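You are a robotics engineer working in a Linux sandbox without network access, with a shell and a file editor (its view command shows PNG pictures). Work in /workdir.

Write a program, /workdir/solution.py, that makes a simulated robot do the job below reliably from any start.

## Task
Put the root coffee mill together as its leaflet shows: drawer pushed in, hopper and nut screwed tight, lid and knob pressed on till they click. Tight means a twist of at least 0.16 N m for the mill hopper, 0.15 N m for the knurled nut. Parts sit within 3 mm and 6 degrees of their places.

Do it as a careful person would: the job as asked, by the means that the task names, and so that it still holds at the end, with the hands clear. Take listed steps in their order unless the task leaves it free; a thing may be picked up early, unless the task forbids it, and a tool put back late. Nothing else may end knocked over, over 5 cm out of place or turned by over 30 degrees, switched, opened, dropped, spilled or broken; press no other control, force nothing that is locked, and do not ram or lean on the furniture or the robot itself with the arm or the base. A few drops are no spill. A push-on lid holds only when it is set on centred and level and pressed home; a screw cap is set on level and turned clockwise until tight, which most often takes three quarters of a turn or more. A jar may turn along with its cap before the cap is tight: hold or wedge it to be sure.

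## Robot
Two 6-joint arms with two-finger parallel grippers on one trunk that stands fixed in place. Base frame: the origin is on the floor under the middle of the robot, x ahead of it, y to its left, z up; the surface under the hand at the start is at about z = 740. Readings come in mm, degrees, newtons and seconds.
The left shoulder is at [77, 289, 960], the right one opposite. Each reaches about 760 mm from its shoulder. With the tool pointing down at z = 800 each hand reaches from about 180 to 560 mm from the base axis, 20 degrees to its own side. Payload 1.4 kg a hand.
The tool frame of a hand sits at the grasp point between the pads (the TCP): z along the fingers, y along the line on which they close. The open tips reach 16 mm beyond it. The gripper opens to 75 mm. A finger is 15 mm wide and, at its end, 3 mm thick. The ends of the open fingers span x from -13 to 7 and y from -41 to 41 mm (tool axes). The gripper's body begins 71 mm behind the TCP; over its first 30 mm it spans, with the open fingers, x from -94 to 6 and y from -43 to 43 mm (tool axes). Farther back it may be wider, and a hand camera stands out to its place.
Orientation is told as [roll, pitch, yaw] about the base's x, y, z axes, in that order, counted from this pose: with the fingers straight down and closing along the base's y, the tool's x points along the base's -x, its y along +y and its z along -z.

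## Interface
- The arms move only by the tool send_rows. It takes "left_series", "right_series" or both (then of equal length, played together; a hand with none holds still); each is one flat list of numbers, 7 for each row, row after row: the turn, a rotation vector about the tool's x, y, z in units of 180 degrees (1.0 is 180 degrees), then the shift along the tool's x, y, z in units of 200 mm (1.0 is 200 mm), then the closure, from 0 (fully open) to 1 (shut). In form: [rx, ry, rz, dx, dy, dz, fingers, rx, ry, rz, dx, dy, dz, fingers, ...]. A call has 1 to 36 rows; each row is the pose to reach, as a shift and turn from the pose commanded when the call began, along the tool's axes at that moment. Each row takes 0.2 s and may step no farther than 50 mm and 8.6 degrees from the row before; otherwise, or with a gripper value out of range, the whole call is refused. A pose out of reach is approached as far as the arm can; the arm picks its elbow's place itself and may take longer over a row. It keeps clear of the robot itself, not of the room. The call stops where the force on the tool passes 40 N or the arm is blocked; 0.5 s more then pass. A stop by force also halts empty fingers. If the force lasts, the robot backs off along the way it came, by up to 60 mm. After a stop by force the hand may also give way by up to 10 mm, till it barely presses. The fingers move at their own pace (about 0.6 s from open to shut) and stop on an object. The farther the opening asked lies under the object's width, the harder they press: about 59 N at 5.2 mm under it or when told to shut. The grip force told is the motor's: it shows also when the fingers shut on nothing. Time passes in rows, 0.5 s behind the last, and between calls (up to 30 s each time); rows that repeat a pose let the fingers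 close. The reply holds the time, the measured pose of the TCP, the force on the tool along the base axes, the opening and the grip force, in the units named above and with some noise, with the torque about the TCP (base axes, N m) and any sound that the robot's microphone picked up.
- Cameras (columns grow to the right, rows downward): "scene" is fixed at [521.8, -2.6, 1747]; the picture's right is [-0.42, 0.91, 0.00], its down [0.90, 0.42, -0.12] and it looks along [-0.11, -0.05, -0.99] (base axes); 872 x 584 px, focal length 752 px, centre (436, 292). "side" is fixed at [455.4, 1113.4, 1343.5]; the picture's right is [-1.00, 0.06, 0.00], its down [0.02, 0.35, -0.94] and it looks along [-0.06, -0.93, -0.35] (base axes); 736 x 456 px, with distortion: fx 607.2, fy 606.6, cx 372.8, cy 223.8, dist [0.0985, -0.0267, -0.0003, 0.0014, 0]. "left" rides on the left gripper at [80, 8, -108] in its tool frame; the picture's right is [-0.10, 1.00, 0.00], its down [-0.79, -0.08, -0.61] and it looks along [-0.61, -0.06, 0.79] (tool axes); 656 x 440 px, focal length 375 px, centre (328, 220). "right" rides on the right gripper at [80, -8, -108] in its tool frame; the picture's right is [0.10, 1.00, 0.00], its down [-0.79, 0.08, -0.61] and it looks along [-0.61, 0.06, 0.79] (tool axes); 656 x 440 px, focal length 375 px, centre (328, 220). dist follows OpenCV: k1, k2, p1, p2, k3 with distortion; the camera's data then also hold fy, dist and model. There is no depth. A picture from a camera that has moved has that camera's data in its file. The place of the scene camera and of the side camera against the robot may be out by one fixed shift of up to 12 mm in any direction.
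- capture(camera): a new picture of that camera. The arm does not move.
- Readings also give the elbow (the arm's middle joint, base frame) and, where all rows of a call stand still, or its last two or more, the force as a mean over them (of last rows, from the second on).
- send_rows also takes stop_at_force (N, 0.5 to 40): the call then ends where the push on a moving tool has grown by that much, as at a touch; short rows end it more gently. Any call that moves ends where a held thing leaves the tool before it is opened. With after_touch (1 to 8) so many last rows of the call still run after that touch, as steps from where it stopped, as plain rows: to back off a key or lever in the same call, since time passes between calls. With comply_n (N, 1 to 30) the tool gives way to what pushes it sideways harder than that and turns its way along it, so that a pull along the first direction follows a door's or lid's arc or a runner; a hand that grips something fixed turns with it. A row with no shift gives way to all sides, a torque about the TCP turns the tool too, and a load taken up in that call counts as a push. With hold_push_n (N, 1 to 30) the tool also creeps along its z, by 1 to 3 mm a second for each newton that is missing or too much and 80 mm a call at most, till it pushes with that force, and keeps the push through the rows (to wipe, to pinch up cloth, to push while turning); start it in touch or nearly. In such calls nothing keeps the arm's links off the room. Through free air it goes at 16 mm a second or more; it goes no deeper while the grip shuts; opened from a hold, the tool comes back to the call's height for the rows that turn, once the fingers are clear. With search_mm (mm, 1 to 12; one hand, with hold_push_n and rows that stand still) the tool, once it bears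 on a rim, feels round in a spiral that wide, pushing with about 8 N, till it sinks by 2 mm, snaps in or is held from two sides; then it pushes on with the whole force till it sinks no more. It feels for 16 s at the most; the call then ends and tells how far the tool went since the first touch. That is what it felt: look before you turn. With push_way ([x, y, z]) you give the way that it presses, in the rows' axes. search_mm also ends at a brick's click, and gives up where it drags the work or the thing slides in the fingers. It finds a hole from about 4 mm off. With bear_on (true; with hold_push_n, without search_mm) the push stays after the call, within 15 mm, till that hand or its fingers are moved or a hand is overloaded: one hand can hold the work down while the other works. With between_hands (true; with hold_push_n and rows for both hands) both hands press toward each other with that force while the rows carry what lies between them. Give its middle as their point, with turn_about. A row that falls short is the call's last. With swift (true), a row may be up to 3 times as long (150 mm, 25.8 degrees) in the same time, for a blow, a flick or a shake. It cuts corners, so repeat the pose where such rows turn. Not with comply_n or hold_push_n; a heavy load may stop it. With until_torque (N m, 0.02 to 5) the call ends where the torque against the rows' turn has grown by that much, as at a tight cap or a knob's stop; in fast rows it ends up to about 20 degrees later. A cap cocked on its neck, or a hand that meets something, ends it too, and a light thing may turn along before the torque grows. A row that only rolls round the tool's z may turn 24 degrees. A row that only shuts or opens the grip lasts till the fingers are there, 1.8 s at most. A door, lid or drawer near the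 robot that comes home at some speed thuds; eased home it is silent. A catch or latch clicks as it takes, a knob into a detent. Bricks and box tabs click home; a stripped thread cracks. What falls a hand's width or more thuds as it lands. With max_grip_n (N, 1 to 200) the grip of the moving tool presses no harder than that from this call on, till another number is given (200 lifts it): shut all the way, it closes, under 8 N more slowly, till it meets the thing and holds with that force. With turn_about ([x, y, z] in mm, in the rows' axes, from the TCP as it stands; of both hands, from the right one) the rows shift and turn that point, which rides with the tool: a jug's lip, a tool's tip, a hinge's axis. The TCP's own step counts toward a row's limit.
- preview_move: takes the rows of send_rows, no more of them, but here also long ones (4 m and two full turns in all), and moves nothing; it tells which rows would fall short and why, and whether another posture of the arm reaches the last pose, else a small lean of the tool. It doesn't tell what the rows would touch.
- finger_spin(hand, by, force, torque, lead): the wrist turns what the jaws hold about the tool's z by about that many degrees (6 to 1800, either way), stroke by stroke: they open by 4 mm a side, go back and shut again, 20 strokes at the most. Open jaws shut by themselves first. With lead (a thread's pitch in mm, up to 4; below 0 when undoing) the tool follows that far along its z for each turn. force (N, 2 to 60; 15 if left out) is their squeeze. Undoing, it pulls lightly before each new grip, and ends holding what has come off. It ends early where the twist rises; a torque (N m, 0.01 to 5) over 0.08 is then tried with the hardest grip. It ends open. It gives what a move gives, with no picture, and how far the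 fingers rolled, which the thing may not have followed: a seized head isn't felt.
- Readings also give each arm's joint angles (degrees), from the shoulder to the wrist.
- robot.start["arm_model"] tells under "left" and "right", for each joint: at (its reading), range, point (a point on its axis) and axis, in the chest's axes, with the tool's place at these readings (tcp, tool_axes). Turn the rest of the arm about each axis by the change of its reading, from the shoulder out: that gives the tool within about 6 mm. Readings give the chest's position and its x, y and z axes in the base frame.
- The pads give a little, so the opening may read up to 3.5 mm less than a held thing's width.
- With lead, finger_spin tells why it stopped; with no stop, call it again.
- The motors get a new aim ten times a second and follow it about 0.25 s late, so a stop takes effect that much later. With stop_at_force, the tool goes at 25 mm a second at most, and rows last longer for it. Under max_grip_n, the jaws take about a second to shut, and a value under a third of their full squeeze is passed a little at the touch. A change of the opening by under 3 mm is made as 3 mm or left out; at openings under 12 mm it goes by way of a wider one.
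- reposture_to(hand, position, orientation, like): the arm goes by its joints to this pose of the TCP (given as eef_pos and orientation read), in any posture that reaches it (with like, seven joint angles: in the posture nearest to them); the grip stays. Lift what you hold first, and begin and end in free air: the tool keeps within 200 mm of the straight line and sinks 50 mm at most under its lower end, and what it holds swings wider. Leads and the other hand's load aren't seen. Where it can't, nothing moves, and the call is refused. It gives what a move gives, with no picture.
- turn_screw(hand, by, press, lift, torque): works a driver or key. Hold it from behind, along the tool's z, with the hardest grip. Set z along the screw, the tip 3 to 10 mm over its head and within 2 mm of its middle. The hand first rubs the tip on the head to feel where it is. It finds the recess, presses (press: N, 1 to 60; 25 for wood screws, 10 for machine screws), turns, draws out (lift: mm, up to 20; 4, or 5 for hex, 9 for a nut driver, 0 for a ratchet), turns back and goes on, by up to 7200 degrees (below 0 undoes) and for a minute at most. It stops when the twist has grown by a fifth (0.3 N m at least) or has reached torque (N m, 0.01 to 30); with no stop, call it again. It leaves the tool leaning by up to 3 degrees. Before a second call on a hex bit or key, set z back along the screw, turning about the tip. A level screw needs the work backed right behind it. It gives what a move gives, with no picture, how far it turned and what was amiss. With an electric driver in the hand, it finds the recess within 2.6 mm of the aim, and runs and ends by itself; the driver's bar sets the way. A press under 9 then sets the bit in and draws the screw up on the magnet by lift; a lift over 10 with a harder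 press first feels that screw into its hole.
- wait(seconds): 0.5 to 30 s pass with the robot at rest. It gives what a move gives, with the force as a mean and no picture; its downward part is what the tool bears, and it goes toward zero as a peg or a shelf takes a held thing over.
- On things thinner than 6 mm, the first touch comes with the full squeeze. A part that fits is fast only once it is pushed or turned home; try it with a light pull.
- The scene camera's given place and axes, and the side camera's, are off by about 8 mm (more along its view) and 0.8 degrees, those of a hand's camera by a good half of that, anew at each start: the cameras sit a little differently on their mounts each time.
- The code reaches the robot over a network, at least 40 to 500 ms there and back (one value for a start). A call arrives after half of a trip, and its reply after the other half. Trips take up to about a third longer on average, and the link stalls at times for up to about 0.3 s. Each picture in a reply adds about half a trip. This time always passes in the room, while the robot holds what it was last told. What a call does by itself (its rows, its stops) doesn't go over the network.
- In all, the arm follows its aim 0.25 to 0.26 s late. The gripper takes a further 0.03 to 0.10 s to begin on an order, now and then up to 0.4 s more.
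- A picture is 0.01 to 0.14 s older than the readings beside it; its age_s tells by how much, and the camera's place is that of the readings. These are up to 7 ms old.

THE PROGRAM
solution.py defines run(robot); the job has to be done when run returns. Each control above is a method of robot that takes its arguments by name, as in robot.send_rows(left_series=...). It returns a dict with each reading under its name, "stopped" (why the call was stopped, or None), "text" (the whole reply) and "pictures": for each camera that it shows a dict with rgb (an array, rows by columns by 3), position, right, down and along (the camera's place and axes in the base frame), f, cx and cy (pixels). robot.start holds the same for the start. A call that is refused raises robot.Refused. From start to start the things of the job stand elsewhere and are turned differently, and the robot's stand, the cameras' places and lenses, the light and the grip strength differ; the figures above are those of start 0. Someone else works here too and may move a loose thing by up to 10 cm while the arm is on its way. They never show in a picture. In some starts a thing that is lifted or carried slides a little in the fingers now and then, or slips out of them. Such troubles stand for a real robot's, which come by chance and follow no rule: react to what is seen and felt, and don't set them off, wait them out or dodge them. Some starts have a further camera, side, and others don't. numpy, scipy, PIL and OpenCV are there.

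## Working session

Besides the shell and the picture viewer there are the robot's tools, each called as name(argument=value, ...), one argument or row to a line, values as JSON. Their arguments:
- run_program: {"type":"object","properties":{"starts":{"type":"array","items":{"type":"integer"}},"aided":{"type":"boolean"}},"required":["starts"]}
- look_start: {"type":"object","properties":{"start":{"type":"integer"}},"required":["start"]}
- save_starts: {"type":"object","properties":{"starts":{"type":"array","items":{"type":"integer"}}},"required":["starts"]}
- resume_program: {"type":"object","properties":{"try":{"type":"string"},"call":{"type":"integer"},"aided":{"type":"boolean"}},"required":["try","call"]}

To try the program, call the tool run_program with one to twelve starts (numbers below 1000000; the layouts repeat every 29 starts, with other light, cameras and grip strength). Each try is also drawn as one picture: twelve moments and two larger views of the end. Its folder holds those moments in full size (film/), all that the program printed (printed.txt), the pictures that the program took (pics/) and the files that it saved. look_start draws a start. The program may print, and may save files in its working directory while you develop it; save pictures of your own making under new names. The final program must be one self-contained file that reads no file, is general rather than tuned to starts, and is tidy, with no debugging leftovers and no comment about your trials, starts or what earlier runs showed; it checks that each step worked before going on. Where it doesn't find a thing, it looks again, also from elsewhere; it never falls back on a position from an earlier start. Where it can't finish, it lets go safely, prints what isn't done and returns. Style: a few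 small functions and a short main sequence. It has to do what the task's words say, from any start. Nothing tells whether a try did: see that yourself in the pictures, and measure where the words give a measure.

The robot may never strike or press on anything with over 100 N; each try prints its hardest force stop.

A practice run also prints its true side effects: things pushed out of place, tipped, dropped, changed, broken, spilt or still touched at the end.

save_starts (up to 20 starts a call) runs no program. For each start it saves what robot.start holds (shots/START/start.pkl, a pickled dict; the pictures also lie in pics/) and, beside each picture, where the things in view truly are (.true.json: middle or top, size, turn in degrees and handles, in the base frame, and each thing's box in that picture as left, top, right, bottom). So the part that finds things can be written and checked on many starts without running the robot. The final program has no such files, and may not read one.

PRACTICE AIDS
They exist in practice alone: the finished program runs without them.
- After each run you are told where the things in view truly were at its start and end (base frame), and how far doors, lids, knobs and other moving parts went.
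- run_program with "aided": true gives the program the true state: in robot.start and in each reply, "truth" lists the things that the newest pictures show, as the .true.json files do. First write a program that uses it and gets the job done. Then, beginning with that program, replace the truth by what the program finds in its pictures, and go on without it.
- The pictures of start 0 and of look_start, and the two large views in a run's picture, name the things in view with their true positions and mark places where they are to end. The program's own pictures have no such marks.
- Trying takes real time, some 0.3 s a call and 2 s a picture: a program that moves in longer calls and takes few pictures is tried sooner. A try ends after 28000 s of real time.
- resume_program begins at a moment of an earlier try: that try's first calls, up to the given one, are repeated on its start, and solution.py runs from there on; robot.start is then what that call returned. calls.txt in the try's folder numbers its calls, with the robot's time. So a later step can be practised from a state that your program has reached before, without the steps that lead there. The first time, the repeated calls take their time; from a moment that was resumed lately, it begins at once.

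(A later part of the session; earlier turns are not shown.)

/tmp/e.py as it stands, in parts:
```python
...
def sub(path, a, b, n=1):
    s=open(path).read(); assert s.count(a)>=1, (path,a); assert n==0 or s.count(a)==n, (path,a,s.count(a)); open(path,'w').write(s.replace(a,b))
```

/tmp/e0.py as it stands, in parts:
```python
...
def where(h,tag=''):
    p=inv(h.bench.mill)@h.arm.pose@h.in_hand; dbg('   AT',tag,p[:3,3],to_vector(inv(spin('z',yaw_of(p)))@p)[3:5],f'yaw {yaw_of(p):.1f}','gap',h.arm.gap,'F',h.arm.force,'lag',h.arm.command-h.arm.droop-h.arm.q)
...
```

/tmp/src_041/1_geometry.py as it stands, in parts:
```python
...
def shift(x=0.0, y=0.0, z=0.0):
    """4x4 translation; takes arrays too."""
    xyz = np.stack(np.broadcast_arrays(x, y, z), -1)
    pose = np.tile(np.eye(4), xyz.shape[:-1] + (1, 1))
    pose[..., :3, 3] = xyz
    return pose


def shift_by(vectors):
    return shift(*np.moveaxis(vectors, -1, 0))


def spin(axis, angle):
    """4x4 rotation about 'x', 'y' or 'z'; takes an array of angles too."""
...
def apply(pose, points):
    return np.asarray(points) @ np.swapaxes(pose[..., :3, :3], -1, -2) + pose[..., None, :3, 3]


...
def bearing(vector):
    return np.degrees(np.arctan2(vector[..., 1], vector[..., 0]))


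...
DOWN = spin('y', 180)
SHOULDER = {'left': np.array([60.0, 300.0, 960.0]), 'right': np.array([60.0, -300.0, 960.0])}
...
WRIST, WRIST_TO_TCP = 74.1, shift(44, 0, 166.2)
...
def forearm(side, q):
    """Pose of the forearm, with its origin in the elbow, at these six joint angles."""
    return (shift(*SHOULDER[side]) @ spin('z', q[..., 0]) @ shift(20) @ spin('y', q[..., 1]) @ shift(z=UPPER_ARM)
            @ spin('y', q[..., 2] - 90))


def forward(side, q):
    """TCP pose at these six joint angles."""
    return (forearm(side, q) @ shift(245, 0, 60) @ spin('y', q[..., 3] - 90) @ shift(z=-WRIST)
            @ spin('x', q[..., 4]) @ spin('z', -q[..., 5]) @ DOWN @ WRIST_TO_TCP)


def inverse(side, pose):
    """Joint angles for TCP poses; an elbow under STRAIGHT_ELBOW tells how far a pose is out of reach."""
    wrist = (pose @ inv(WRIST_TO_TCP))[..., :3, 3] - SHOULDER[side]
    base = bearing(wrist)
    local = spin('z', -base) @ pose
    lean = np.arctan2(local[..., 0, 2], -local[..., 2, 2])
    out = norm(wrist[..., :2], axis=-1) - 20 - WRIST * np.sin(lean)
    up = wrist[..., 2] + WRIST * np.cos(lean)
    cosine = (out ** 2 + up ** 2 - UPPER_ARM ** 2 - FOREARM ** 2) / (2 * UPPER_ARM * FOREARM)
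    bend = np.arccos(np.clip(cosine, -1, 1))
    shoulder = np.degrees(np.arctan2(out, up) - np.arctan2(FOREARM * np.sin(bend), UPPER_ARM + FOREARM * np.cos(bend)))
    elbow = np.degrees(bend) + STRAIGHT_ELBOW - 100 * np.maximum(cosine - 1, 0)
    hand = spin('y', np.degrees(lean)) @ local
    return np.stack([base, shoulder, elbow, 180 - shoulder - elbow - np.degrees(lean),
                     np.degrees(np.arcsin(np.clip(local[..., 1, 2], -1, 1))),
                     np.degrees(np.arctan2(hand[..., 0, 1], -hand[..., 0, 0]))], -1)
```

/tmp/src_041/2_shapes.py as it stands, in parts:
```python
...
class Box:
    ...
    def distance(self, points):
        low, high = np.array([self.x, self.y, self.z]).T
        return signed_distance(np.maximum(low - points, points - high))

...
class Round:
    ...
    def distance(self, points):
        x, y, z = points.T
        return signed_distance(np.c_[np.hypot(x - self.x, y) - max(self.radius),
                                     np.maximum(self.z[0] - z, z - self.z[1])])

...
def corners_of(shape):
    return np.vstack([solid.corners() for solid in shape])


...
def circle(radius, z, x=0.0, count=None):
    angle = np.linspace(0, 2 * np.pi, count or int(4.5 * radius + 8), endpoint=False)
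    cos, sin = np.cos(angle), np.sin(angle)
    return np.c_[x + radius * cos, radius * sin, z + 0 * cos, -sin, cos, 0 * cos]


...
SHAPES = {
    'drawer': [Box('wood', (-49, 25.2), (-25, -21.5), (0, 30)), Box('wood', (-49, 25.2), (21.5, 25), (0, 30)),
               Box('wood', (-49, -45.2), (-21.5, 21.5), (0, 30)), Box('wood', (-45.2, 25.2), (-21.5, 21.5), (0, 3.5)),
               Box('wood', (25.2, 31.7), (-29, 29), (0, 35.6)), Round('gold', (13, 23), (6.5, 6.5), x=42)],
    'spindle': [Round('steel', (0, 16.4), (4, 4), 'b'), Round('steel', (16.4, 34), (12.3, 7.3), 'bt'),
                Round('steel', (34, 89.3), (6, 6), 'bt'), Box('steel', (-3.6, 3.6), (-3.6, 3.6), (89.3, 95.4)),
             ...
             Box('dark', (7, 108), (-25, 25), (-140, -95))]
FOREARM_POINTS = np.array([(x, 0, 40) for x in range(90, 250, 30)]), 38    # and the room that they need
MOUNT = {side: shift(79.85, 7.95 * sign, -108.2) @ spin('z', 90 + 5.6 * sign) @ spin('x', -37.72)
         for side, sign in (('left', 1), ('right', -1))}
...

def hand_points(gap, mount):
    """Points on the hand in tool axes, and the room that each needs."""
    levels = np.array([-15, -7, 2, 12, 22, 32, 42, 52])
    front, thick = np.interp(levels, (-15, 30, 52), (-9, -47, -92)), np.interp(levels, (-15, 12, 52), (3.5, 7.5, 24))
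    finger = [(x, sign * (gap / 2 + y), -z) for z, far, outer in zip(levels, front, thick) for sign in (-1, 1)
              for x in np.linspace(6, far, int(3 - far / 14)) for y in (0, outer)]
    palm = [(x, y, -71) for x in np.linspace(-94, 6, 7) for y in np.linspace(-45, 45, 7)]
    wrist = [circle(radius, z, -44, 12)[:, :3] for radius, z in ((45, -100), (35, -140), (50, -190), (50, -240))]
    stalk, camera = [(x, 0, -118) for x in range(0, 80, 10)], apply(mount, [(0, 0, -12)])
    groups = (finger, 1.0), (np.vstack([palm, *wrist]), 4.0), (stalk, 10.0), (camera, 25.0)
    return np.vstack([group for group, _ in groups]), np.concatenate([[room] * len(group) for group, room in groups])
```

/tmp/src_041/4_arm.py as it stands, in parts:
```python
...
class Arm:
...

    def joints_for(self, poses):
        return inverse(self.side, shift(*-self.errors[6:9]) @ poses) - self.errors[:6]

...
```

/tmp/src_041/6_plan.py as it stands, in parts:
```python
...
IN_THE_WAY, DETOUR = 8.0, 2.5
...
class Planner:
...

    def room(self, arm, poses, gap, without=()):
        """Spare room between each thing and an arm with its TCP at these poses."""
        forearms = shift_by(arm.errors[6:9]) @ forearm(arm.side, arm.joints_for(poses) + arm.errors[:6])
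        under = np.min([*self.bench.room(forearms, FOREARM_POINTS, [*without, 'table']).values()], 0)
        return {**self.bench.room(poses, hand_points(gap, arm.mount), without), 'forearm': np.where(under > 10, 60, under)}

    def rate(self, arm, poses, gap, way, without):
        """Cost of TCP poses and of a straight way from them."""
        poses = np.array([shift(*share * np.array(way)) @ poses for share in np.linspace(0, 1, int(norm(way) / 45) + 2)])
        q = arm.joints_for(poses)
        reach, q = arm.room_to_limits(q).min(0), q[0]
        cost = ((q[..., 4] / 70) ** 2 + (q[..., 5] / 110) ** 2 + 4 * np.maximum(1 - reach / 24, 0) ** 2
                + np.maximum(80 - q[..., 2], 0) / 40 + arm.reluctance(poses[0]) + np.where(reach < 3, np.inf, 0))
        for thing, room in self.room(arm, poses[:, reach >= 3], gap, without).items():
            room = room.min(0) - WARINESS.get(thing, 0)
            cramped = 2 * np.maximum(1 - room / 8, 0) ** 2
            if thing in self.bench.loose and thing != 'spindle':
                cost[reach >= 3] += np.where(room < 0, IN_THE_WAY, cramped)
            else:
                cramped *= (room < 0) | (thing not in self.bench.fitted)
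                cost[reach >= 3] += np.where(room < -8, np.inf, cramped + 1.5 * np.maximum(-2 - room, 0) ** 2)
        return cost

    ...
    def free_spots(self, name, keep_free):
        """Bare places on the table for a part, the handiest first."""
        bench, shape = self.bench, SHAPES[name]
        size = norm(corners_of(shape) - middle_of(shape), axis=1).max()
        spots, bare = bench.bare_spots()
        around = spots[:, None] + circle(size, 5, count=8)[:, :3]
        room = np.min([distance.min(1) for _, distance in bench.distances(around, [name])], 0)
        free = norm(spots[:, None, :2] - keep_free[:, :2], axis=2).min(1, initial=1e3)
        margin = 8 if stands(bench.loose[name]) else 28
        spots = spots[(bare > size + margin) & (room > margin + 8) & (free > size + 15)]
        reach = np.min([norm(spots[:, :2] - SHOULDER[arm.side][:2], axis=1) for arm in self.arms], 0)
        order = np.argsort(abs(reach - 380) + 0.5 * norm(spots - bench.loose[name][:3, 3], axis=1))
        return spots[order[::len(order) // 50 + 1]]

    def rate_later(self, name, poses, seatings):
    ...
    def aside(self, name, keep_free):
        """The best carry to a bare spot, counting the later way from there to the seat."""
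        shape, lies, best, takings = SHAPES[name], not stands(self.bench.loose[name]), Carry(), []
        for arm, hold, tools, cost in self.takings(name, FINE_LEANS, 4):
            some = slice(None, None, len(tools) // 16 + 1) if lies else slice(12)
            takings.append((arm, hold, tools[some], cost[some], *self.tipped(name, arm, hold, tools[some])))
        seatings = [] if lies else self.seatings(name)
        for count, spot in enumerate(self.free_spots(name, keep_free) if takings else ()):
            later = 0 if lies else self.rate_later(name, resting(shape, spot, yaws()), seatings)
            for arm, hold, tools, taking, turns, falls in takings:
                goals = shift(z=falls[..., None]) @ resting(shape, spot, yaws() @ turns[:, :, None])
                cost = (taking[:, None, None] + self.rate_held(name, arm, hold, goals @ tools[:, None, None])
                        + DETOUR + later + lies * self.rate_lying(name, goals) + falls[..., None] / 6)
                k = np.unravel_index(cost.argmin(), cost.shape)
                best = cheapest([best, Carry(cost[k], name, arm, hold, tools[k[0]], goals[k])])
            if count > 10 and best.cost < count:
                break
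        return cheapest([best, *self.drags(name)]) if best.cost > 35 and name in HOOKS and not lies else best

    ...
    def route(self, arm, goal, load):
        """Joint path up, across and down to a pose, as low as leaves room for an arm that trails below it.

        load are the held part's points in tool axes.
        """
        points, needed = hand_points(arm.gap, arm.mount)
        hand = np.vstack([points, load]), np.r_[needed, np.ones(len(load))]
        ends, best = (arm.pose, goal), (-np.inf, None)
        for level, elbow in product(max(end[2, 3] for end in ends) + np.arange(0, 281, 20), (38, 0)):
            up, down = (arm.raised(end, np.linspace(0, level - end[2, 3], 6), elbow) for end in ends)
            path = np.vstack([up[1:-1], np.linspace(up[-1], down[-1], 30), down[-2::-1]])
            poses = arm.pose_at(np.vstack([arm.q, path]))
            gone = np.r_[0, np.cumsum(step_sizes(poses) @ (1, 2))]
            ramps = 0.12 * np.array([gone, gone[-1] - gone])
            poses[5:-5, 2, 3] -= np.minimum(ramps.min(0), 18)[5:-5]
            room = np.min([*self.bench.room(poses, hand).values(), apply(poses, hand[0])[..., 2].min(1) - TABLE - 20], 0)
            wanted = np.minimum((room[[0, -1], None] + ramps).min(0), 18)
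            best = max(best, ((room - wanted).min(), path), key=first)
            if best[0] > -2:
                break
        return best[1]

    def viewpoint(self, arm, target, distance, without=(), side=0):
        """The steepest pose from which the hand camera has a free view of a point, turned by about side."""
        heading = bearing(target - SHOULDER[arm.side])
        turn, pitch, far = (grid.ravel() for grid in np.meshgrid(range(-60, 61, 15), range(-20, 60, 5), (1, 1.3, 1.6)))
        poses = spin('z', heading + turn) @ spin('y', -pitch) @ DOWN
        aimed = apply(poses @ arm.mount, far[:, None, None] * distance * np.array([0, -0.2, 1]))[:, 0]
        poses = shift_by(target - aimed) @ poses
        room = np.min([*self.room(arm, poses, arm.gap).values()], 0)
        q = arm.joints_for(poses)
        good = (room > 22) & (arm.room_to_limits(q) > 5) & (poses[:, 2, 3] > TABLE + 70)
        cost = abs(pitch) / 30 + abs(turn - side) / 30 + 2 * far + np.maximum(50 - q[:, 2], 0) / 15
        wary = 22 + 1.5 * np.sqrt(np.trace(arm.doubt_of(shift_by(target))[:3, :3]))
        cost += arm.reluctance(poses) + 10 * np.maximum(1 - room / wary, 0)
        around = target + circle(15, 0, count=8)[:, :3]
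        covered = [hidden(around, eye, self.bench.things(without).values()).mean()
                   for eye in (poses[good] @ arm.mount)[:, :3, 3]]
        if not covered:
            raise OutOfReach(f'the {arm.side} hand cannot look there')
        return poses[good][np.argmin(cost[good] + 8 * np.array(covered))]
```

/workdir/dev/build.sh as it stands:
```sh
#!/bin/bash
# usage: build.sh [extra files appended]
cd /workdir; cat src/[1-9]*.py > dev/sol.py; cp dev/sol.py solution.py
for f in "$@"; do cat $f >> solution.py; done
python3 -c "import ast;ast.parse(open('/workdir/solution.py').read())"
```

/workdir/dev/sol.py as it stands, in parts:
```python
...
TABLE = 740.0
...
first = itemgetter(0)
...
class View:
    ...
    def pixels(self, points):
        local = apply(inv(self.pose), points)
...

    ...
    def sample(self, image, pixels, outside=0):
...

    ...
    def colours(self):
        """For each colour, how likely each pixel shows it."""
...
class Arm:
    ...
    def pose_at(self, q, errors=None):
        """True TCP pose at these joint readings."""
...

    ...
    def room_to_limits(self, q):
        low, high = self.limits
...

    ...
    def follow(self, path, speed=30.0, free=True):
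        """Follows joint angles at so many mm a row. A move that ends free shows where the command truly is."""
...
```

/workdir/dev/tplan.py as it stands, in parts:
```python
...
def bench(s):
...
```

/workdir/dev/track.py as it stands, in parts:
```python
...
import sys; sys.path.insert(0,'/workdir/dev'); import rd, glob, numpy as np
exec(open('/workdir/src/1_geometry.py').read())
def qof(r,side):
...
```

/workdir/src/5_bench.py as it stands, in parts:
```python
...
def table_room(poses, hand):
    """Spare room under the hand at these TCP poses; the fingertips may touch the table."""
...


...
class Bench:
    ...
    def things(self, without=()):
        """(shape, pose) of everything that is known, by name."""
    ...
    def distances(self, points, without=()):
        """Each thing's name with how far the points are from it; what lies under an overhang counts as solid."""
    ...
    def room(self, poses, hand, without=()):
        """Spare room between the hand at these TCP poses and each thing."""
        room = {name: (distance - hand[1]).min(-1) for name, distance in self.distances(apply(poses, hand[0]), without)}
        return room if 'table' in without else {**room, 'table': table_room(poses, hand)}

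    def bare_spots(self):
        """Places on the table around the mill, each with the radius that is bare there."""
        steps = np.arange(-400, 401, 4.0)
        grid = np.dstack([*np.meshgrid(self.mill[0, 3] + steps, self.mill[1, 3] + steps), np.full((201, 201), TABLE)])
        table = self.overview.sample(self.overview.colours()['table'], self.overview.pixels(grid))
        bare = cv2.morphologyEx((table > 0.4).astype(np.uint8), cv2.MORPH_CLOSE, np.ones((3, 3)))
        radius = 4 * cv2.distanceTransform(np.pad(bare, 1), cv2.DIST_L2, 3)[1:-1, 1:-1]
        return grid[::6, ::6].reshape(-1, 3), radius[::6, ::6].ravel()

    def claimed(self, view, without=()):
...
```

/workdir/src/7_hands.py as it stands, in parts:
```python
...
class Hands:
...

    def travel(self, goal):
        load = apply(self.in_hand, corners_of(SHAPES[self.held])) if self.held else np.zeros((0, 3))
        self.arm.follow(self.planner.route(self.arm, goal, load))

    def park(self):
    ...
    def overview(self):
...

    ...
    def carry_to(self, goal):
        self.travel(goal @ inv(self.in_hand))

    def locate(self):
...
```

```bash
cd /workdir; export OMP_NUM_THREADS=1; cat /tmp/e.py; cat > /tmp/p.py <<'EOF'
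import sys; sys.path.insert(0,'/tmp'); from e import sub
sub('src/1_geometry.py','''def forward(side, q):
    """TCP pose at these six joint angles."""
    return (forearm(side, q) @ shift(245, 0, 60) @ spin('y', q[..., 3] - 90) @ shift(z=-WRIST)
            @ spin('x', q[..., 4]) @ spin('z', -q[..., 5]) @ DOWN @ WRIST_TO_TCP)
''','''def wrist(side, q):
    """Pose of the link behind the last two joints, with its origin where their axes meet."""
    return forearm(side, q) @ shift(245, 0, 60) @ spin('y', q[..., 3] - 90) @ shift(z=-WRIST)


def forward(side, q):
    """TCP pose at these six joint angles."""
    return wrist(side, q) @ spin('x', q[..., 4]) @ spin('z', -q[..., 5]) @ DOWN @ WRIST_TO_TCP
''')
sub('src/1_geometry.py','''    wrist = (pose @ inv(WRIST_TO_TCP))[..., :3, 3] - SHOULDER[side]
    base = bearing(wrist)''','''    hub = (pose @ inv(WRIST_TO_TCP))[..., :3, 3] - SHOULDER[side]
    base = bearing(hub)''')
sub('src/1_geometry.py','''norm(wrist[..., :2], axis=-1)''','''norm(hub[..., :2], axis=-1)''')
sub('src/1_geometry.py','''up = wrist[..., 2]''','''up = hub[..., 2]''')
sub('src/2_shapes.py','''FOREARM_POINTS = np.array([(x, 0, 40) for x in range(90, 250, 30)]), 38    # and the room that they need
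''','''# Points within the forearm and within the motor that stands out before the wrist, and the room that they need.
FOREARM_POINTS, MOTOR_POINTS, LIMB_RADIUS = [(x, 0, 40) for x in range(90, 250, 30)], [(50, 0, 6), (75, 0, 6)], 38
''')
sub('src/2_shapes.py','''    wrist = [circle(radius''','''    body = [circle(radius''')
sub('src/2_shapes.py','''np.vstack([palm, *wrist])''','''np.vstack([palm, *body])''')
sub('src/4_arm.py','''    def joints_for(self, poses):''','''    def limb_points(self, q):
        q = q + self.errors[:6]
        points = apply(forearm(self.side, q), FOREARM_POINTS), apply(wrist(self.side, q), MOTOR_POINTS)
        return np.concatenate(points, -2) + self.errors[6:9]

    def joints_for(self, poses):''')
sub('src/6_plan.py','''    def room(self, arm, poses, gap, without=()):
        """Spare room between each thing and an arm with its TCP at these poses."""
        forearms = shift_by(arm.errors[6:9]) @ forearm(arm.side, arm.joints_for(poses) + arm.errors[:6])
        under = np.min([*self.bench.room(forearms, FOREARM_POINTS, [*without, 'table']).values()], 0)
        return {**self.bench.room(poses, hand_points(gap, arm.mount), without), 'forearm': np.where(under > 10, 60, under)}
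''','''    def room(self, arm, poses, hand, without=()):
        """Spare room between each thing and the hand with its TCP at these poses, and around the arm behind it."""
        limb = arm.limb_points(arm.joints_for(poses))
        around = np.min([distance.min(-1) for _, distance in self.bench.distances(limb, without)], 0) - LIMB_RADIUS
        return {**self.bench.room(poses, hand, without), 'arm': np.where(around > 10, 60, around)}
''')
sub('src/6_plan.py','''self.room(arm, poses[:, reach >= 3], gap, without).items()''','''self.room(arm, poses[:, reach >= 3], hand_points(gap, arm.mount), without).items()''')
sub('src/6_plan.py','''np.min([*self.room(arm, poses, arm.gap).values()], 0)''','''np.min([*self.room(arm, poses, hand_points(arm.gap, arm.mount)).values()], 0)''')
sub('src/5_bench.py','''        return room if 'table' in without else {**room, 'table': table_room(poses, hand)}
''','''        return {**room, 'table': table_room(poses, hand)}
''')
EOF
python3 /tmp/p.py; grep -n "'table'" src/*.py; grep -n "\.room(\|route(\|free_spots\|bare_spots" src/*.py dev/*.py | grep -v "^dev/sol"
```

```text
import re
def sub(path, a, b, n=1):
    s=open(path).read(); assert s.count(a)>=1, (path,a); assert n==0 or s.count(a)==n, (path,a,s.count(a)); open(path,'w').write(s.replace(a,b))
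src/3_vision.py:5:COLOURS = {'table': ((0, 0, -0.1), (0.07, 0.05, 0.4)), 'dark': ((0.1, 0.03, -1.2), (0.25, 0.15, 0.4)),
src/3_vision.py:137:    images = {**colours, 'dark': colours['dark'] + 0.6 * (colours['table'] + colours['iron']),
src/3_vision.py:140:    outside = share(0.5 * (1 + colours['table'] - colours[shape[0].colour]), (around > 1) & (around < rim))
src/3_vision.py:157:    table = view.sample(colours['table'], pixels)
src/5_bench.py:112:    bright = (light > np.median(light[view.colours()['table'] > 0.8]) + 0.35).astype(np.float32)
src/5_bench.py:194:        return {**room, 'table': table_room(poses, hand)}
src/5_bench.py:200:        table = self.overview.sample(self.overview.colours()['table'], self.overview.pixels(grid))
src/5_bench.py:196:    def bare_spots(self):
src/6_plan.py:120:        return {**self.bench.room(poses, hand, without), 'arm': np.where(around > 10, 60, around)}
src/6_plan.py:129:        for thing, room in self.room(arm, poses[:, reach >= 3], hand_points(gap, arm.mount), without).items():
src/6_plan.py:200:    def free_spots(self, name, keep_free):
src/6_plan.py:204:        spots, bare = bench.bare_spots()
src/6_plan.py:248:        for count, spot in enumerate(self.free_spots(name, keep_free) if takings else ()):
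src/6_plan.py:279:        room, points = bench.room(poses @ carry.tool, hand), np.vstack(apply(poses @ carry.tool, hand[0]))
src/6_plan.py:396:        room = bench.room(shift(z=heights) @ pose, hand_points(arm.gap, arm.mount))
src/6_plan.py:400:    def route(self, arm, goal, load):
src/6_plan.py:415:            room = np.min([*self.bench.room(poses, hand).values(), apply(poses, hand[0])[..., 2].min(1) - TABLE - 20], 0)
src/6_plan.py:429:        room = np.min([*self.room(arm, poses, hand_points(arm.gap, arm.mount)).values()], 0)
src/7_hands.py:31:        self.arm.follow(self.planner.route(self.arm, goal, load))
dev/drop.py:19:        if arm.room_to_limits(arm.joints_for(T)) > 4 and min(h.bench.room(T[None], hand_points(75, arm.mount)).values()) > 15: break
dev/plot.py:6:    print(n,arm.side,arm.q.round(),T[:3,3].round(),o[arm.side+'_contact_force'],o[arm.side+'_ft_torque'],{k:float(v[0].round()) for k,v in b.room(T[None],hand_points(arm.gap,arm.mount)).items() if v[0]<12})
dev/t7.py:11:        r=b.room(T[ok],hand_points(gap,arm.mount),[n]); m=np.min(list(r.values()),0); k=m.argmax()
dev/tight.py:10:                T=b.loose[n]@tools[0]; r=b.room(T[None],hand_points(hold.opening,arm.mount),[n])
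dev/tight2.py:17:        seen.add((t,arm.side)); r=b.room(T[None],hand_points(hold.opening,arm.mount),[n])
```

```bash
cd /workdir; export OMP_NUM_THREADS=1; cat > /tmp/p.py <<'EOF'
import sys; sys.path.insert(0,'/tmp'); from e import sub
sub('src/6_plan.py','''        """Joint path up, across and down to a pose, as low as leaves room for an arm that trails below it.

        load are the held part's points in tool axes.
        """
        points, needed = hand_points(arm.gap, arm.mount)
        hand = np.vstack([points, load]), np.r_[needed, np.ones(len(load))]
        ends, best = (arm.pose, goal), (-np.inf, None)
''','''        """Joint path up, across and down to a pose, as low as leaves room for an arm that trails below it."""
        hand, ends, best = hand_points(arm.gap, arm.mount, load), (arm.pose, goal), (-np.inf, None)
''')
sub('src/6_plan.py','''np.min([*self.bench.room(poses, hand).values(), apply''','''np.min([*self.room(arm, poses, hand).values(), apply''')
sub('src/6_plan.py','''    def viewpoint(self''','''    def stopovers(self, arm, goal, load):
        """Low poses on the way to a goal, before and behind the mill, so that a load is high up only near it."""
        poses = arm.pose_at(np.linspace(arm.q, arm.joints_for(goal), 30))
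        poses = shift(z=TABLE + 50 - apply(poses, load)[..., 2].min(1)) @ poses
        room = self.room(arm, poses, hand_points(arm.gap, arm.mount, load))
        at_mill = np.min([room[thing] for thing in ('mill', *self.bench.fitted)], 0) < 35
        free = (np.min([*room.values()], 0) > 22) & (arm.room_to_limits(arm.joints_for(poses)) > 5)
        stops = []
        for way in (slice(None), slice(None, None, -1)) if at_mill.any() else ():
            low = poses[way][free[way] & (np.cumsum(at_mill[way]) == 0)]
            stops += [pose for pose in low[-1:] if norm((pose - poses[way][0])[:2, 3]) > 50]
        return stops

    def viewpoint(self''')
sub('src/2_shapes.py','''def hand_points(gap, mount):
    """Points on the hand in tool axes, and the room that each needs."""''','''def hand_points(gap, mount, load=()):
    """Points on the hand and on its load in tool axes, and the room that each needs."""''')
sub('src/2_shapes.py','''    groups = (finger, 1.0), (np.vstack''','''    groups = ([*finger, *load], 1.0), (np.vstack''')
sub('src/7_hands.py','''    def travel(self, goal):
        load = apply(self.in_hand, corners_of(SHAPES[self.held])) if self.held else np.zeros((0, 3))
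        self.arm.follow(self.planner.route(self.arm, goal, load))
''','''    def travel(self, goal, load=()):
        self.arm.follow(self.planner.route(self.arm, goal, load))
''')
sub('src/7_hands.py','''        self.travel(goal @ inv(self.in_hand))
''','''        goal, load = goal @ inv(self.in_hand), apply(self.in_hand, corners_of(SHAPES[self.held]))
        for pose in [*self.planner.stopovers(self.arm, goal, load), goal]:
            self.travel(pose, load)
''')
sub('src/5_bench.py','''        """Places on the table around the mill, each with the radius that is bare there."""
        steps = np.arange(-400, 401, 4.0)
        grid = np.dstack([*np.meshgrid(self.mill[0, 3] + steps, self.mill[1, 3] + steps), np.full((201, 201), TABLE)])
        table = self.overview.sample(self.overview.colours()['table'], self.overview.pixels(grid))
        bare = cv2.morphologyEx((table > 0.4).astype(np.uint8), cv2.MORPH_CLOSE, np.ones((3, 3)))
        radius = 4 * cv2.distanceTransform(np.pad(bare, 1), cv2.DIST_L2, 3)[1:-1, 1:-1]
        return grid[::6, ::6].reshape(-1, 3), radius[::6, ::6].ravel()
''','''        """Places on the table, the radius that is bare at each, and how far each is from its edge or foreign things."""
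        view, steps = self.overview, np.arange(-400, 401, 4.0)
        grid = np.dstack([*np.meshgrid(self.mill[0, 3] + steps, self.mill[1, 3] + steps), np.full((201, 201), TABLE)])
        table = view.colours()['table'] > 0.4

        def radius(image, speck):
            area = view.sample(image.astype(np.uint8), view.pixels(grid))
            area = np.pad(cv2.morphologyEx(area, cv2.MORPH_CLOSE, np.ones((speck, speck))), 1)
            return 4 * cv2.distanceTransform(area, cv2.DIST_L2, 3)[1:-1:6, 1:-1:6].ravel()

        return grid[::6, ::6].reshape(-1, 3), radius(table, 3), radius(table | ~self.still, 7)
''')
sub('src/6_plan.py','''        """Bare places on the table for a part, the handiest first."""''','''        """Bare places on the table for a part, the handiest first, each with a cost for lying near an edge."""''')
sub('src/6_plan.py','''        spots, bare = bench.bare_spots()''','''        spots, bare, inland = bench.bare_spots()''')
sub('src/6_plan.py','''        spots = spots[(bare > size + margin) & (room > margin + 8) & (free > size + 15)]
        reach = np.min([norm(spots[:, :2] - SHOULDER[arm.side][:2], axis=1) for arm in self.arms], 0)
        order = np.argsort(abs(reach - 380) + 0.5 * norm(spots - bench.loose[name][:3, 3], axis=1))
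        return spots[order[::len(order) // 50 + 1]]
''','''        good = (bare > size + margin) & (room > margin + 8) & (free > size + 15)
        spots, risks = spots[good], np.interp(inland[good], (40, 130), (3.5, 0))
        reach = np.min([norm(spots[:, :2] - SHOULDER[arm.side][:2], axis=1) for arm in self.arms], 0)
        order = np.argsort(abs(reach - 380) + 0.5 * norm(spots - bench.loose[name][:3, 3], axis=1) + 20 * risks)
        return [(spots[k], risks[k]) for k in order[::len(order) // 50 + 1]]
''')
sub('src/6_plan.py','''for count, spot in enumerate(''','''for count, (spot, risk) in enumerate(''')
sub('src/6_plan.py','''+ DETOUR + later + lies''','''+ DETOUR + risk + later + lies''')
EOF
python3 /tmp/p.py; grep -n "travel(\|look_at(\|\.park()" src/*.py; cat dev/dry.py; cat dev/fake.py; cat dev/log.py
```

```text
src/7_hands.py:29:    def travel(self, goal, load=()):
src/7_hands.py:34:            self.travel(self.arm.pose_at(PARK[self.arm.side]))
src/7_hands.py:38:            self.park()
src/7_hands.py:46:        self.park()
src/7_hands.py:58:    def look_at(self, target, distance, without=(), side=0):
src/7_hands.py:60:        self.travel(self.planner.viewpoint(self.arm, target, distance, without, side))
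src/7_hands.py:70:            self.travel(self.planner.viewpoint(arm, bench.mill[:3, 3] + 60 * UP, distance, ['mill'], side))
src/7_hands.py:163:        seen = self.see_part(name, self.look_at(centre(name, before) * (1, 1, 0) + (TABLE + 12) * UP, 190, [name]), 40)
src/7_hands.py:177:        view = self.look_at(place, 190, [name], -30)
src/7_hands.py:186:        view = self.look_at(place, 190, [name], 30)
src/7_hands.py:208:                view = self.look_at(target, 260)
src/7_hands.py:276:        self.travel(arm.pose_at(arm.raised(tool, [clear], 0)[0]))
src/7_hands.py:322:            self.travel(pose, load)
src/8_job.py:101:        if hands.see_fitted(name, None if side is None else hands.look_at(target, 160, [name], side)):
src/8_job.py:120:    hands.travel(shift_by(fitted[name][:3, 3] + 25 * UP) @ tool)
src/8_job.py:153:        view = hands.look_at(pose[:3, 3] + 93 * UP, 130, [name], side)
src/8_job.py:221:    hands.travel(shift_by(((bench.fitted[name] - home)[:3, 3] @ out + 14) * out) @ tool)
src/8_job.py:229:    hands.travel(hands.planner.viewpoint(arm, apply(bench.mill, [(52, 0, 35)])[0], 170, [name]))
src/8_job.py:308:    hands.travel(shift(z=30) @ stop)
"""dry.py starts: the planner alone through the whole job"""
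from tplan import *
import os
pit=lambda T:np.degrees(np.arctan2(-T[2,0],-T[2,2]))
for s in map(int,sys.argv[1:]):
    if not os.path.exists(f'/workdir/shots/{s}/bench.pkl'): continue
    b,P=bench(s); t0=time.time(); out=f'{s:2d} {b.mill[0,3]:.0f},{b.mill[1,3]:.0f},{yaw_of(b.mill):.0f}'; rnd=np.random.default_rng(s)
    for n in SHAPES:
        try:
            if n=='knob':
                d=P.handy_crank_direction(); out+=f' | dir {d}'; b.fitted['crank']=b.about_axis(d)@b.mill@HOMES['crank']
            for k in range(6):
                c=P.next_carry(n); e=min(c.arm.joints_for(p@c.tool)[2] for p in (b.loose[c.name],c.goal))
                if not c.fits or c.cost>8 or e<40 or n=='knob': out+=f' | {c.name[:4]}{"" if c.fits else "~"} {c.arm.side[0]}{pit(c.goal@c.tool):.0f} c{c.cost:.0f} e{e:.0f}'
                if not c.fits: b.put(c.name,c.goal)
                else: break
        except Trouble as e: out+=' | !!'+str(e)
        del b.loose[n]; b.fitted[n]=b.home(n) if n!='crank' else c.goal
        if n=='spindle': b.fitted[n]=b.fitted[n]@spin('z',rnd.uniform(0,90))
        try:
            if n=='drawer': P.drawer_push()
            if n=='hopper': P.stroke(n)
            if n=='nut': P.stroke(n); b.fitted['crank']=b.fitted['crank']@spin('z',-45); P.crank_stop()
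        except Trouble as e: out+=' | !!'+str(e)
    print(out,f'{time.time()-t0:.0f}s',flush=True)
"""fake.py start [part:roll:dip ...]: the program against a kinematic stand-in with stubbed vision; catches crashes"""
import sys,os,pickle,types; sys.path.insert(0,'/workdir/dev'); os.makedirs('/tmp/fake',exist_ok=True); os.chdir('/tmp/fake')
G={'__name__':'fake'}; exec(compile(open('/workdir/dev/sol.py').read(),'/workdir/dev/sol.py','exec'),G); globals().update({k:v for k,v in G.items() if k[:2]!='__'})
s=int(sys.argv[1]); SLIP={a.split(':')[0]:list(map(float,a.split(':')[1:])) for a in sys.argv[2:]}
st=pickle.load(open(f'/workdir/shots/{s}/start.pkl','rb')); mill,leaf,T,vp=pickle.load(open(f'/workdir/shots/{s}/bench.pkl','rb')); H=[]; rnd=np.random.default_rng(s+len(str(SLIP)))
callers=lambda:[f.f_code.co_name for f in iter((lambda F=[sys._getframe()]:(F.append(F[-1].f_back),F[-1])[1]),None)]
class R:
    class Refused(Exception): pass
    def __init__(s): s.start=st; s.state=dict(st); s.state.pop('arm_model'); s.pose={d:forward(d,Arm(s,d).q) for d in SHOULDER}; s.t=0
    def capture(s,camera): return dict(s.state,pictures={camera:st['pictures'][camera]},heard=None,stopped=None)
    def send_rows(s,**k):
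        d='left' if 'left_series' in k else 'right'; rows=np.reshape(k[d+'_series'],(-1,7)); r=rows[-1]; C=callers(); h=H[0] if H else None; s.t+=0.2*len(rows)+0.8
        s.pose[d]=s.pose[d]@from_vector(np.r_[r[3:6]*200,r[:3]*180]); q=inverse(d,s.pose[d]); g=1 if d=='right' else -1
        o=s.state; o[d+'_joint angles']=np.insert((q-(0,0,0,0,90*g,0))*(g,1,1,1,-g,g),2,0); o[d+'_eef_pos']=s.pose[d][:3,3]; o.update(stopped=None,text='',heard=None,t=s.t,pictures={}); o[d+'_ft_torque']=[0,0,0.5*('pull_tight' in C)]
        if 'grip' in C:
            f=sys._getframe()
            while f.f_code.co_name!='grip': f=f.f_back
            o[d+'_finger_gap']=f.f_locals['hold'].width-1
        elif 'set_gap' in C: o[d+'_finger_gap']=75*(1-r[6])
        if 'press' in C: o['heard']='snap'
        if 'twist' in C and 'tighten' in C: o['stopped']='torque'
        if h and h.held in SLIP and 'carry_to' in C:
            n=h.held; roll,dip=SLIP.pop(n); o.update(stopped='left the tool'); o[d+'_finger_gap']=0
            TRUE[n]=resting(SHAPES[n],h.origin[:2,3]+(60*(n=='spindle'),0)+rnd.normal(0,12,2),spin('z',rnd.uniform(0,360))@spin('x',roll)@spin('y',dip))
        return dict(o)
TRUE={}
G['fit']=lambda view,shape,guess,doubt,others=():Fit(guess,np.eye(6)*100,0.6,200)
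G['confirmed']=lambda view,shape,pose,others:-abs(wrap(yaw_of(pose)-yaw_of(H[0].bench.fitted['crank'])))-tilt_of(pose)
G['teeth']=lambda *a:0; Bench.has_changed=lambda *a:True
G['likeness']=lambda view,shape,pose,slack,level=True:(0.5,pose)
G['search']=lambda view,shape,near,radius,turns,claimed=0:[(0.6,p) for n,p in TRUE.items() if SHAPES[n] is shape] or [(0.6,resting(shape,near,turns[0]) if shape is not MILL_FROM_ABOVE else mill)]
G['find_leaflet']=lambda *a:leaf
def survey(b,names):
    for n in names: b.put(n,b.loose.get(n,T[n]))
Bench.survey=survey
def see_crank(h):
    h.withdraw(); b=h.bench
    if 'knob' in b.fitted: b.fitted['knob']=b.home('knob')
    return wrap(yaw_of(b.fitted['crank'])-yaw_of(b.mill@HOMES['crank']))
Hands.see_crank=see_crank
def after(owner,name,fn):
    old=owner[name] if isinstance(owner,dict) else getattr(owner,name)
    def new(*a,**k): r=old(*a,**k); fn(r,*a,**k); return r
    new.__name__=name; owner.__setitem__(name,new) if isinstance(owner,dict) else setattr(owner,name,new)
after(Hands,'__init__',lambda r,h,robot:H.append(h))
after(Hands,'overview',lambda v,h:setattr(v,'pose',vp))
def ex(r,h,n,g):
    if not r: return
    p=TRUE.pop(n,g); t=tilt_of(p)
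    if 0<t<50 and n!='spindle': p=upright(*centre(n,p)[:2],yaw=yaw_of(p))
    elif n in KEYED: p=resting(SHAPES[n],centre(n,p),max(stances(n),key=lambda o:np.trace((inv(o)@p)[:3,:3])))
    elif t>1: p=resting(SHAPES[n],centre(n,p),spin('z',bearing(p[:3,2]))@spin('y',180 if t>150 else 95 if n=='spindle' else 90))
    h.bench.put(n,p)
after(Hands,'examine',ex)
def lv(r,h,n):
    b=h.bench
    if n!='drawer': b.fitted[n]=upright(*b.home(n)[:3,3],yaw_of(b.fitted[n]))
after(G,'leave',lv)
def tw(r,h,a):
    if 'turn_crank' in callers(): h.bench.fitted['crank']=h.bench.about_axis(a)@h.bench.fitted['crank']
after(G,'twist',tw)
exec(open('/workdir/dev/log.py').read(),G); G['run'](R())


import pickle as _pk, time as _time, os as _os, sys as _sys
np.set_printoptions(precision=1, suppress=True, linewidth=170)
_CAP = [3800]; _DBG = open('dbg.txt', 'w'); _ROBOT = []; _H = []
def dbg(*a):
    print(f'[{_ROBOT[0].n}]', *a, file=_DBG, flush=True)
class _Log:
    def __init__(s, robot):
        s._r = robot; s.start = robot.start; s.Refused = robot.Refused; s.n = 0; s.t = 0; s.wall = {}; s.t0 = _time.time()
        s._f = open('log.pkl', 'wb'); s._put('start', {}, robot.start); _ROBOT.append(s)
    def _put(s, name, kw, out):
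        o = dict(out); s.last = out
        o['pictures'] = {c: {k: (v if k != 'rgb' else cv2.imencode('.jpg', np.ascontiguousarray(v[..., ::-1]), [cv2.IMWRITE_JPEG_QUALITY, 96, cv2.IMWRITE_JPEG_SAMPLING_FACTOR, cv2.IMWRITE_JPEG_SAMPLING_FACTOR_444])[1].tobytes()) for k, v in p.items()} for c, p in out.get('pictures', {}).items()}
        _pk.dump((name, kw, o), s._f); s._f.flush()
    def __getattr__(s, name):
        fn = getattr(s._r, name)
        def call(**kw):
            t0 = _time.time(); out = fn(**kw); s.wall[name] = s.wall.get(name, 0) + _time.time() - t0; s.n += 1; s._put(name, kw, out); s.t = out.get('t', s.t)
            if s.t > _CAP[0]: raise RuntimeError('time cap')
            extra = {k: str(v)[:110] for k, v in out.items() if k not in ('text', 't', 'pictures', 'truth') and not k.startswith(('left', 'right', 'chest', 'stopped in')) and v is not None}
            extra.pop('stops so far', 0)
            if name != 'capture' and 'out of reach' in out['text']: extra['reach'] = out['text'][out['text'].index('out of reach'):][40:170]
            if name != 'capture' and extra: dbg('EVENT', extra)
            return out
        return call
_QUIET = []; _fit = fit; _FITS = open('fits.pkl', 'wb')
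def fit(view, shape, guess, doubt, others=()):
    f = _fit(view, shape, guess, doubt, others)
    if _QUIET: _QUIET.append((view, shape, guess, doubt, others, f)); return f
    return _note(view, shape, guess, doubt, others, f)
def _note(view, shape, guess, doubt, others, f):
    name = next((n for n, s in SHAPES.items() if s is shape), 'fingers' if isinstance(shape, np.ndarray) else 'mill' if shape[0] is BODY[0] else 'other')
    px = [view.pixels(apply(p, e[:, :3])) if len(e) else np.zeros((0, 2)) for p in (guess, f.pose) for e in [edges_in_view(view, shape, p, others)]]
    _pk.dump(dict(n=_ROBOT[0].n, name=name, px=px, support=f.support, count=f.count, view=view.pose, guess=guess, pose=f.pose, doubt=doubt, certainty=f.certainty, others=[([(type(s).__name__, vars(s)) for s in sh if not isinstance(s, Placed)], p) for sh, p in others], placed=[(next(n for n in SHAPES if SHAPES[n] is s.shape), s.pose) for s in shape if isinstance(s, Placed)]), _FITS); _FITS.flush()
    if not _QUIET: dbg(f'  fit {name} s={f.support:.2f} n={f.count} d={difference(f.pose, guess)}')
    return f
_held = Hands.see_held
def _sh(self, view):
    _QUIET.append(0); before = self.gripped
    try: return _held(self, view)
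    finally:
        Q = _QUIET[1:]; _QUIET.clear()
        slid = max(Q[1:] or Q, key=lambda q: q[-1].support)
        _note(*(Q[0] if self.gripped is before else slid))
        if self.gripped is not before or slid[-1].support > Q[0][-1].support + 0.03: dbg('  SLID' if self.gripped is not before else '  (wide)', f'{Q[0][-1].support:.2f} {slid[-1].support:.2f}', difference(slid[-1].pose, Q[0][2]))
Hands.see_held = _sh
def _short(p): return 'None' if p is None else f'{p[:3,3]} {to_vector(inv(spin("z",yaw_of(p)))@p)[3:5]} yaw {yaw_of(p):.1f}'
def _wrap(owner, name, before=None, after=None):
    fn = owner[name] if isinstance(owner, dict) else getattr(owner, name)
    def traced(*a, **k):
        if before: before(*a, **k)
        r = fn(*a, **k)
        if after: after(r, *a, **k)
        return r
    traced.__name__ = name
    owner.__setitem__(name, traced) if isinstance(owner, dict) else setattr(owner, name, traced)
def _say(n): return lambda *a, **k: dbg(f't={_ROBOT[0].t:.0f}', n, *[x for x in a if isinstance(x, (str, int, float))])
for _n in ('descend', 'drag', 'take', 'put_down', 'survey', 'recover'): _wrap(Hands, _n, _say(_n))
for _n in ('lower', 'leave', 'check', 'reach'): _wrap(globals(), _n, _say(_n))
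_lag = lambda a: a.command - a.rest
_wrap(Hands, 'locate', after=lambda p, h: dbg('   AT', _short(p), 'gap', h.arm.gap, 'lag', _lag(h.arm)))
_wrap(Hands, 'see_fitted', after=lambda p, h, name, *a, **k: dbg('   SEEN', name, _short(inv(h.bench.mill) @ h.bench.fitted[name] if p else None)))
_wrap(Hands, 'examine', after=lambda r, h, name, g: dbg('   EXAM', name, r, centre(name, g), '->', centre(name, h.bench.loose[name]), 'tilt', round(tilt_of(h.bench.loose[name]))))
_wrap(Hands, 'inspect', after=lambda r, h, name: r or dbg('   INSPECT', name, r))
_wrap(Hands, 'survey', after=lambda r, h: dbg('   DOUBTFUL', h.bench.doubtful))
_wrap(Arm, 'lean', lambda *a: dbg('   LEAN'))
_wrap(globals(), 'read_square', after=lambda r, h, n: dbg('   SQUARE', wrap(yaw_of(inv(h.bench.mill) @ h.bench.fitted[n]), 90)))
_wrap(globals(), 'turn_crank', lambda h, d: dbg('turn_crank', d))
_wrap(Hands, 'see_crank', after=lambda r, h: dbg('   CRANK', round(r, 1)))
_wrap(Planner, 'next_carry', after=lambda c, *a: dbg('CARRY', c.name, c.arm.side, 'pitch', *(round(np.degrees(np.arctan2(-(p @ c.tool)[2, 0], -(p @ c.tool)[2, 2]))) for p in (a[0].bench.loose[c.name], c.goal)), 'cost', round(c.cost, 1), 'tip', round(c.hold.tip), *(('sweep', c.hold.aside) if c.hold.aside else ()), 'SEAT' if c.fits else ('aside', c.goal[:2, 3], round(tilt_of(c.goal)))))
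_wrap(globals(), 'tighten', lambda h, n, s: dbg(f't={_ROBOT[0].t:.0f} tighten', s.arm.side, round(tilt_of(s.tool @ DOWN)), s.angle, round(s.cost, 1)))
def _tw(r, h, *a):
    a, g = h.arm, h.bench.guard
    dbg('   TWIST', r, 'T', 100 * np.array(a.reply[a.side + '_ft_torque']), 'F', a.reply[a.side + '_contact_force'], 'lag', _lag(a), 'gap', a.gap, *(('guard', _lag(g)) if g else ()))
_wrap(globals(), 'twist', after=_tw)
_follow = Arm.follow
def _f(self, path, *a, **k):
    q0 = self.q; _follow(self, path, *a, **k)
    dbg('  follow', self.side[0], int(abs(path[-1] - q0).max()), 'miss', spin('z', -self.q[0])[:3, :3] @ difference(self.pose, self.pose_at(path[-1]))[:3], '' if k.get('free', a[1] if len(a) > 1 else True) else 'contact')
Arm.follow = _f
def _pl(r, arm, *a, **k):
    if _sys._getframe(2).f_code.co_name == 'press': dbg('   PRESS', _short(inv(_H[0].bench.mill) @ arm.pose @ _H[0].in_hand), 'F', arm.reply[arm.side + '_contact_force'])
    if _sys._getframe(2).f_code.co_name == 'pull_tight': dbg('   PULL', arm.twist, 'yaw', round(yaw_of(arm.pose), 1))
_wrap(Arm, 'play', after=_pl)
Trouble.__init__ = lambda s, *a: (Exception.__init__(s, *a), dbg('TROUBLE', *a))[0]
_wrap(globals(), 'attempt', lambda h, step, name: (_H.append(h), save(h, f'{([s[0].__name__ + s[1] for s in STEPS] + [step.__name__ + name]).index(step.__name__ + name)}'), dbg(f't={_ROBOT[0].t:.0f} STEP', step.__name__, name)))
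_run = run
def run(robot):
    try: return _run(_Log(robot))
    finally: dbg(f't={_ROBOT[0].t:.0f} END cpu', round(_time.process_time()), 'wall', round(_time.time() - _ROBOT[0].t0))
def save(h, tag):
    b = dict(vars(h.bench)); ov = b.pop('overview'); b['guard'] = None; c = h.carry
    d = dict(arms=[{k: v for k, v in vars(a).items() if k not in ('robot', 'reply', 'other')} for a in h.arms], bench=b, ov=(ov.rgb.astype(np.uint8), ov.focal, ov.centre, ov.pose),
             hands={k: v for k, v in vars(h).items() if k not in ('robot', 'arms', 'arm', 'bench', 'planner', 'carry')}, arm=h.arms.index(h.arm), n=_ROBOT[0].n,
             carry=c and dict(vars(c), arm=h.arms.index(c.arm), hold=vars(c.hold)))
    _pk.dump(d, open(f'ck_{tag}.pkl', 'wb'))
def load(robot, folder, tag):
    d = _pk.load(open(f'/workdir/runs/{folder}/ck_{tag}.pkl', 'rb')); h = Hands.__new__(Hands); vars(h).update(d['hands']); h.robot = robot; h.arms = []
    for s in d['arms']:
        a = Arm.__new__(Arm); vars(a).update(s); a.robot = robot; a.reply = robot.start; h.arms.append(a); vars(a).setdefault('caution', np.zeros(6))
    h.arms[0].other, h.arms[1].other = h.arms[::-1]; d['bench'].setdefault('trunk', TRUNK_POSE); d['bench'].setdefault('touched', set())
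    h.bench = Bench.__new__(Bench); vars(h.bench).update(d['bench']); rgb, f, c, pose = d['ov']
    h.bench.overview = View(dict(rgb=rgb, f=f, cx=c[0] + .5, cy=c[1] + .5), pose); h.planner = Planner(h.bench, h.arms); h.arm = h.arms[d['arm']]
    c = d['carry']; h.carry = c and Carry(**dict(c, arm=h.arms[c['arm']], hold=Hold(**c['hold']))); _H.append(h)
    return h
```

```bash
cd /workdir; export OMP_NUM_THREADS=1; dev/build.sh; cat dev/tplan.py; cd dev; (timeout 550 python3 dry.py 0 1 2 3 4 5 6 7 8 9 10 11 12 13 14 > /tmp/dry1.txt 2>&1 &) ; timeout 550 python3 dry.py 15 16 17 18 19 20 21 22 23 24 25 26 27 28 > /tmp/dry2.txt 2>&1; sleep 20; cat /tmp/dry1.txt /tmp/dry2.txt
```

```text
"""tplan.py starts: seat plans (drawer push, strokes, crank stop) on the saved benches"""
import sys,json,time; sys.path.insert(0,'/workdir/dev')
from sol import *; import rd,pickle,types
def bench(s):
    st=pickle.load(open(f'/workdir/shots/{s}/start.pkl','rb')); mill,leaf,T,vp=pickle.load(open(f'/workdir/shots/{s}/bench.pkl','rb'))
    b=Bench.__new__(Bench); b.mill,b.leaflet,b.loose,b.fitted,b.block,b.guard,b.overview=mill,leaf,{},{},None,None,View(st['pictures']['scene'],vp)
    b.doubtful=set(); b.touched=set(); b.trunk=TRUNK_POSE
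    for n in T: b.put(n,T[n])
    r=types.SimpleNamespace(start=st); return b,Planner(b,[Arm(r,'left'),Arm(r,'right')])
pitch=lambda T:np.degrees(np.arccos(-T[2,2]))
Traceback (most recent call last):
  File "/workdir/dev/dry.py", line 13, in <module>
    c=P.next_carry(n); e=min(c.arm.joints_for(p@c.tool)[2] for p in (b.loose[c.name],c.goal))
  File "/workdir/dev/sol.py", line 1439, in next_carry
    carry = self.aside(waiting[-1], keep_free)
  File "/workdir/dev/sol.py", line 1378, in aside
    for count, (spot, risk) in enumerate(self.free_spots(name, keep_free) if takings else ()):
                                         ~~~~~~~~~~~~~~~^^^^^^^^^^^^^^^^^
  File "/workdir/dev/sol.py", line 1333, in free_spots
    spots, bare, inland = bench.bare_spots()
                          ~~~~~~~~~~~~~~~~^^
  File "/workdir/dev/sol.py", line 1058, in bare_spots
    return grid[::6, ::6].reshape(-1, 3), radius(table, 3), radius(table | ~self.still, 7)
                                                                            ^^^^^^^^^^
AttributeError: 'Bench' object has no attribute 'still'. Did you mean: 'mill'?
Traceback (most recent call last):
  File "/workdir/dev/dry.py", line 13, in <module>
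    c=P.next_carry(n); e=min(c.arm.joints_for(p@c.tool)[2] for p in (b.loose[c.name],c.goal))
  File "/workdir/dev/sol.py", line 1439, in next_carry
    carry = self.aside(waiting[-1], keep_free)
  File "/workdir/dev/sol.py", line 1378, in aside
    for count, (spot, risk) in enumerate(self.free_spots(name, keep_free) if takings else ()):
                                         ~~~~~~~~~~~~~~~^^^^^^^^^^^^^^^^^
  File "/workdir/dev/sol.py", line 1333, in free_spots
    spots, bare, inland = bench.bare_spots()
                          ~~~~~~~~~~~~~~~~^^
  File "/workdir/dev/sol.py", line 1058, in bare_spots
    return grid[::6, ::6].reshape(-1, 3), radius(table, 3), radius(table | ~self.still, 7)
                                                                            ^^^^^^^^^^
AttributeError: 'Bench' object has no attribute 'still'. Did you mean: 'mill'?
```

```bash
cd /workdir; export OMP_NUM_THREADS=1; sed -i "s/^    for n in T: b.put(n,T\[n\])/    for n in T: b.put(n,T[n])\n    b.still=cv2.dilate(b.claimed(b.overview),np.ones((15,15)))==0/" dev/tplan.py; cat > /tmp/t.py <<'EOF'
import sys; sys.path.insert(0,'/workdir/dev'); from tplan import *
ims=[]
for s in (7,28,13,20,3,11):
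    b,P=bench(s); sp,bare,inl=b.bare_spots(); im=b.overview.rgb.astype(np.uint8).copy()
    for u,r,i in zip(b.overview.pixels(sp),bare,inl):
        if r>30:
            c=np.interp(i,(40,130),(1,0)); cv2.circle(im,tuple(map(int,u)),4,(int(255*c),int(255*(1-c)),0),-1)
    ims.append(cv2.resize(im,None,fx=.7,fy=.7,interpolation=cv2.INTER_AREA))
cv2.imwrite('/tmp/a.png',np.vstack([np.hstack(ims[i:i+2]) for i in (0,2,4)])[...,::-1])
EOF
rm -f /tmp/a.png; python3 /tmp/t.py; ls /tmp/a.png
```

```text
/tmp/a.png
```

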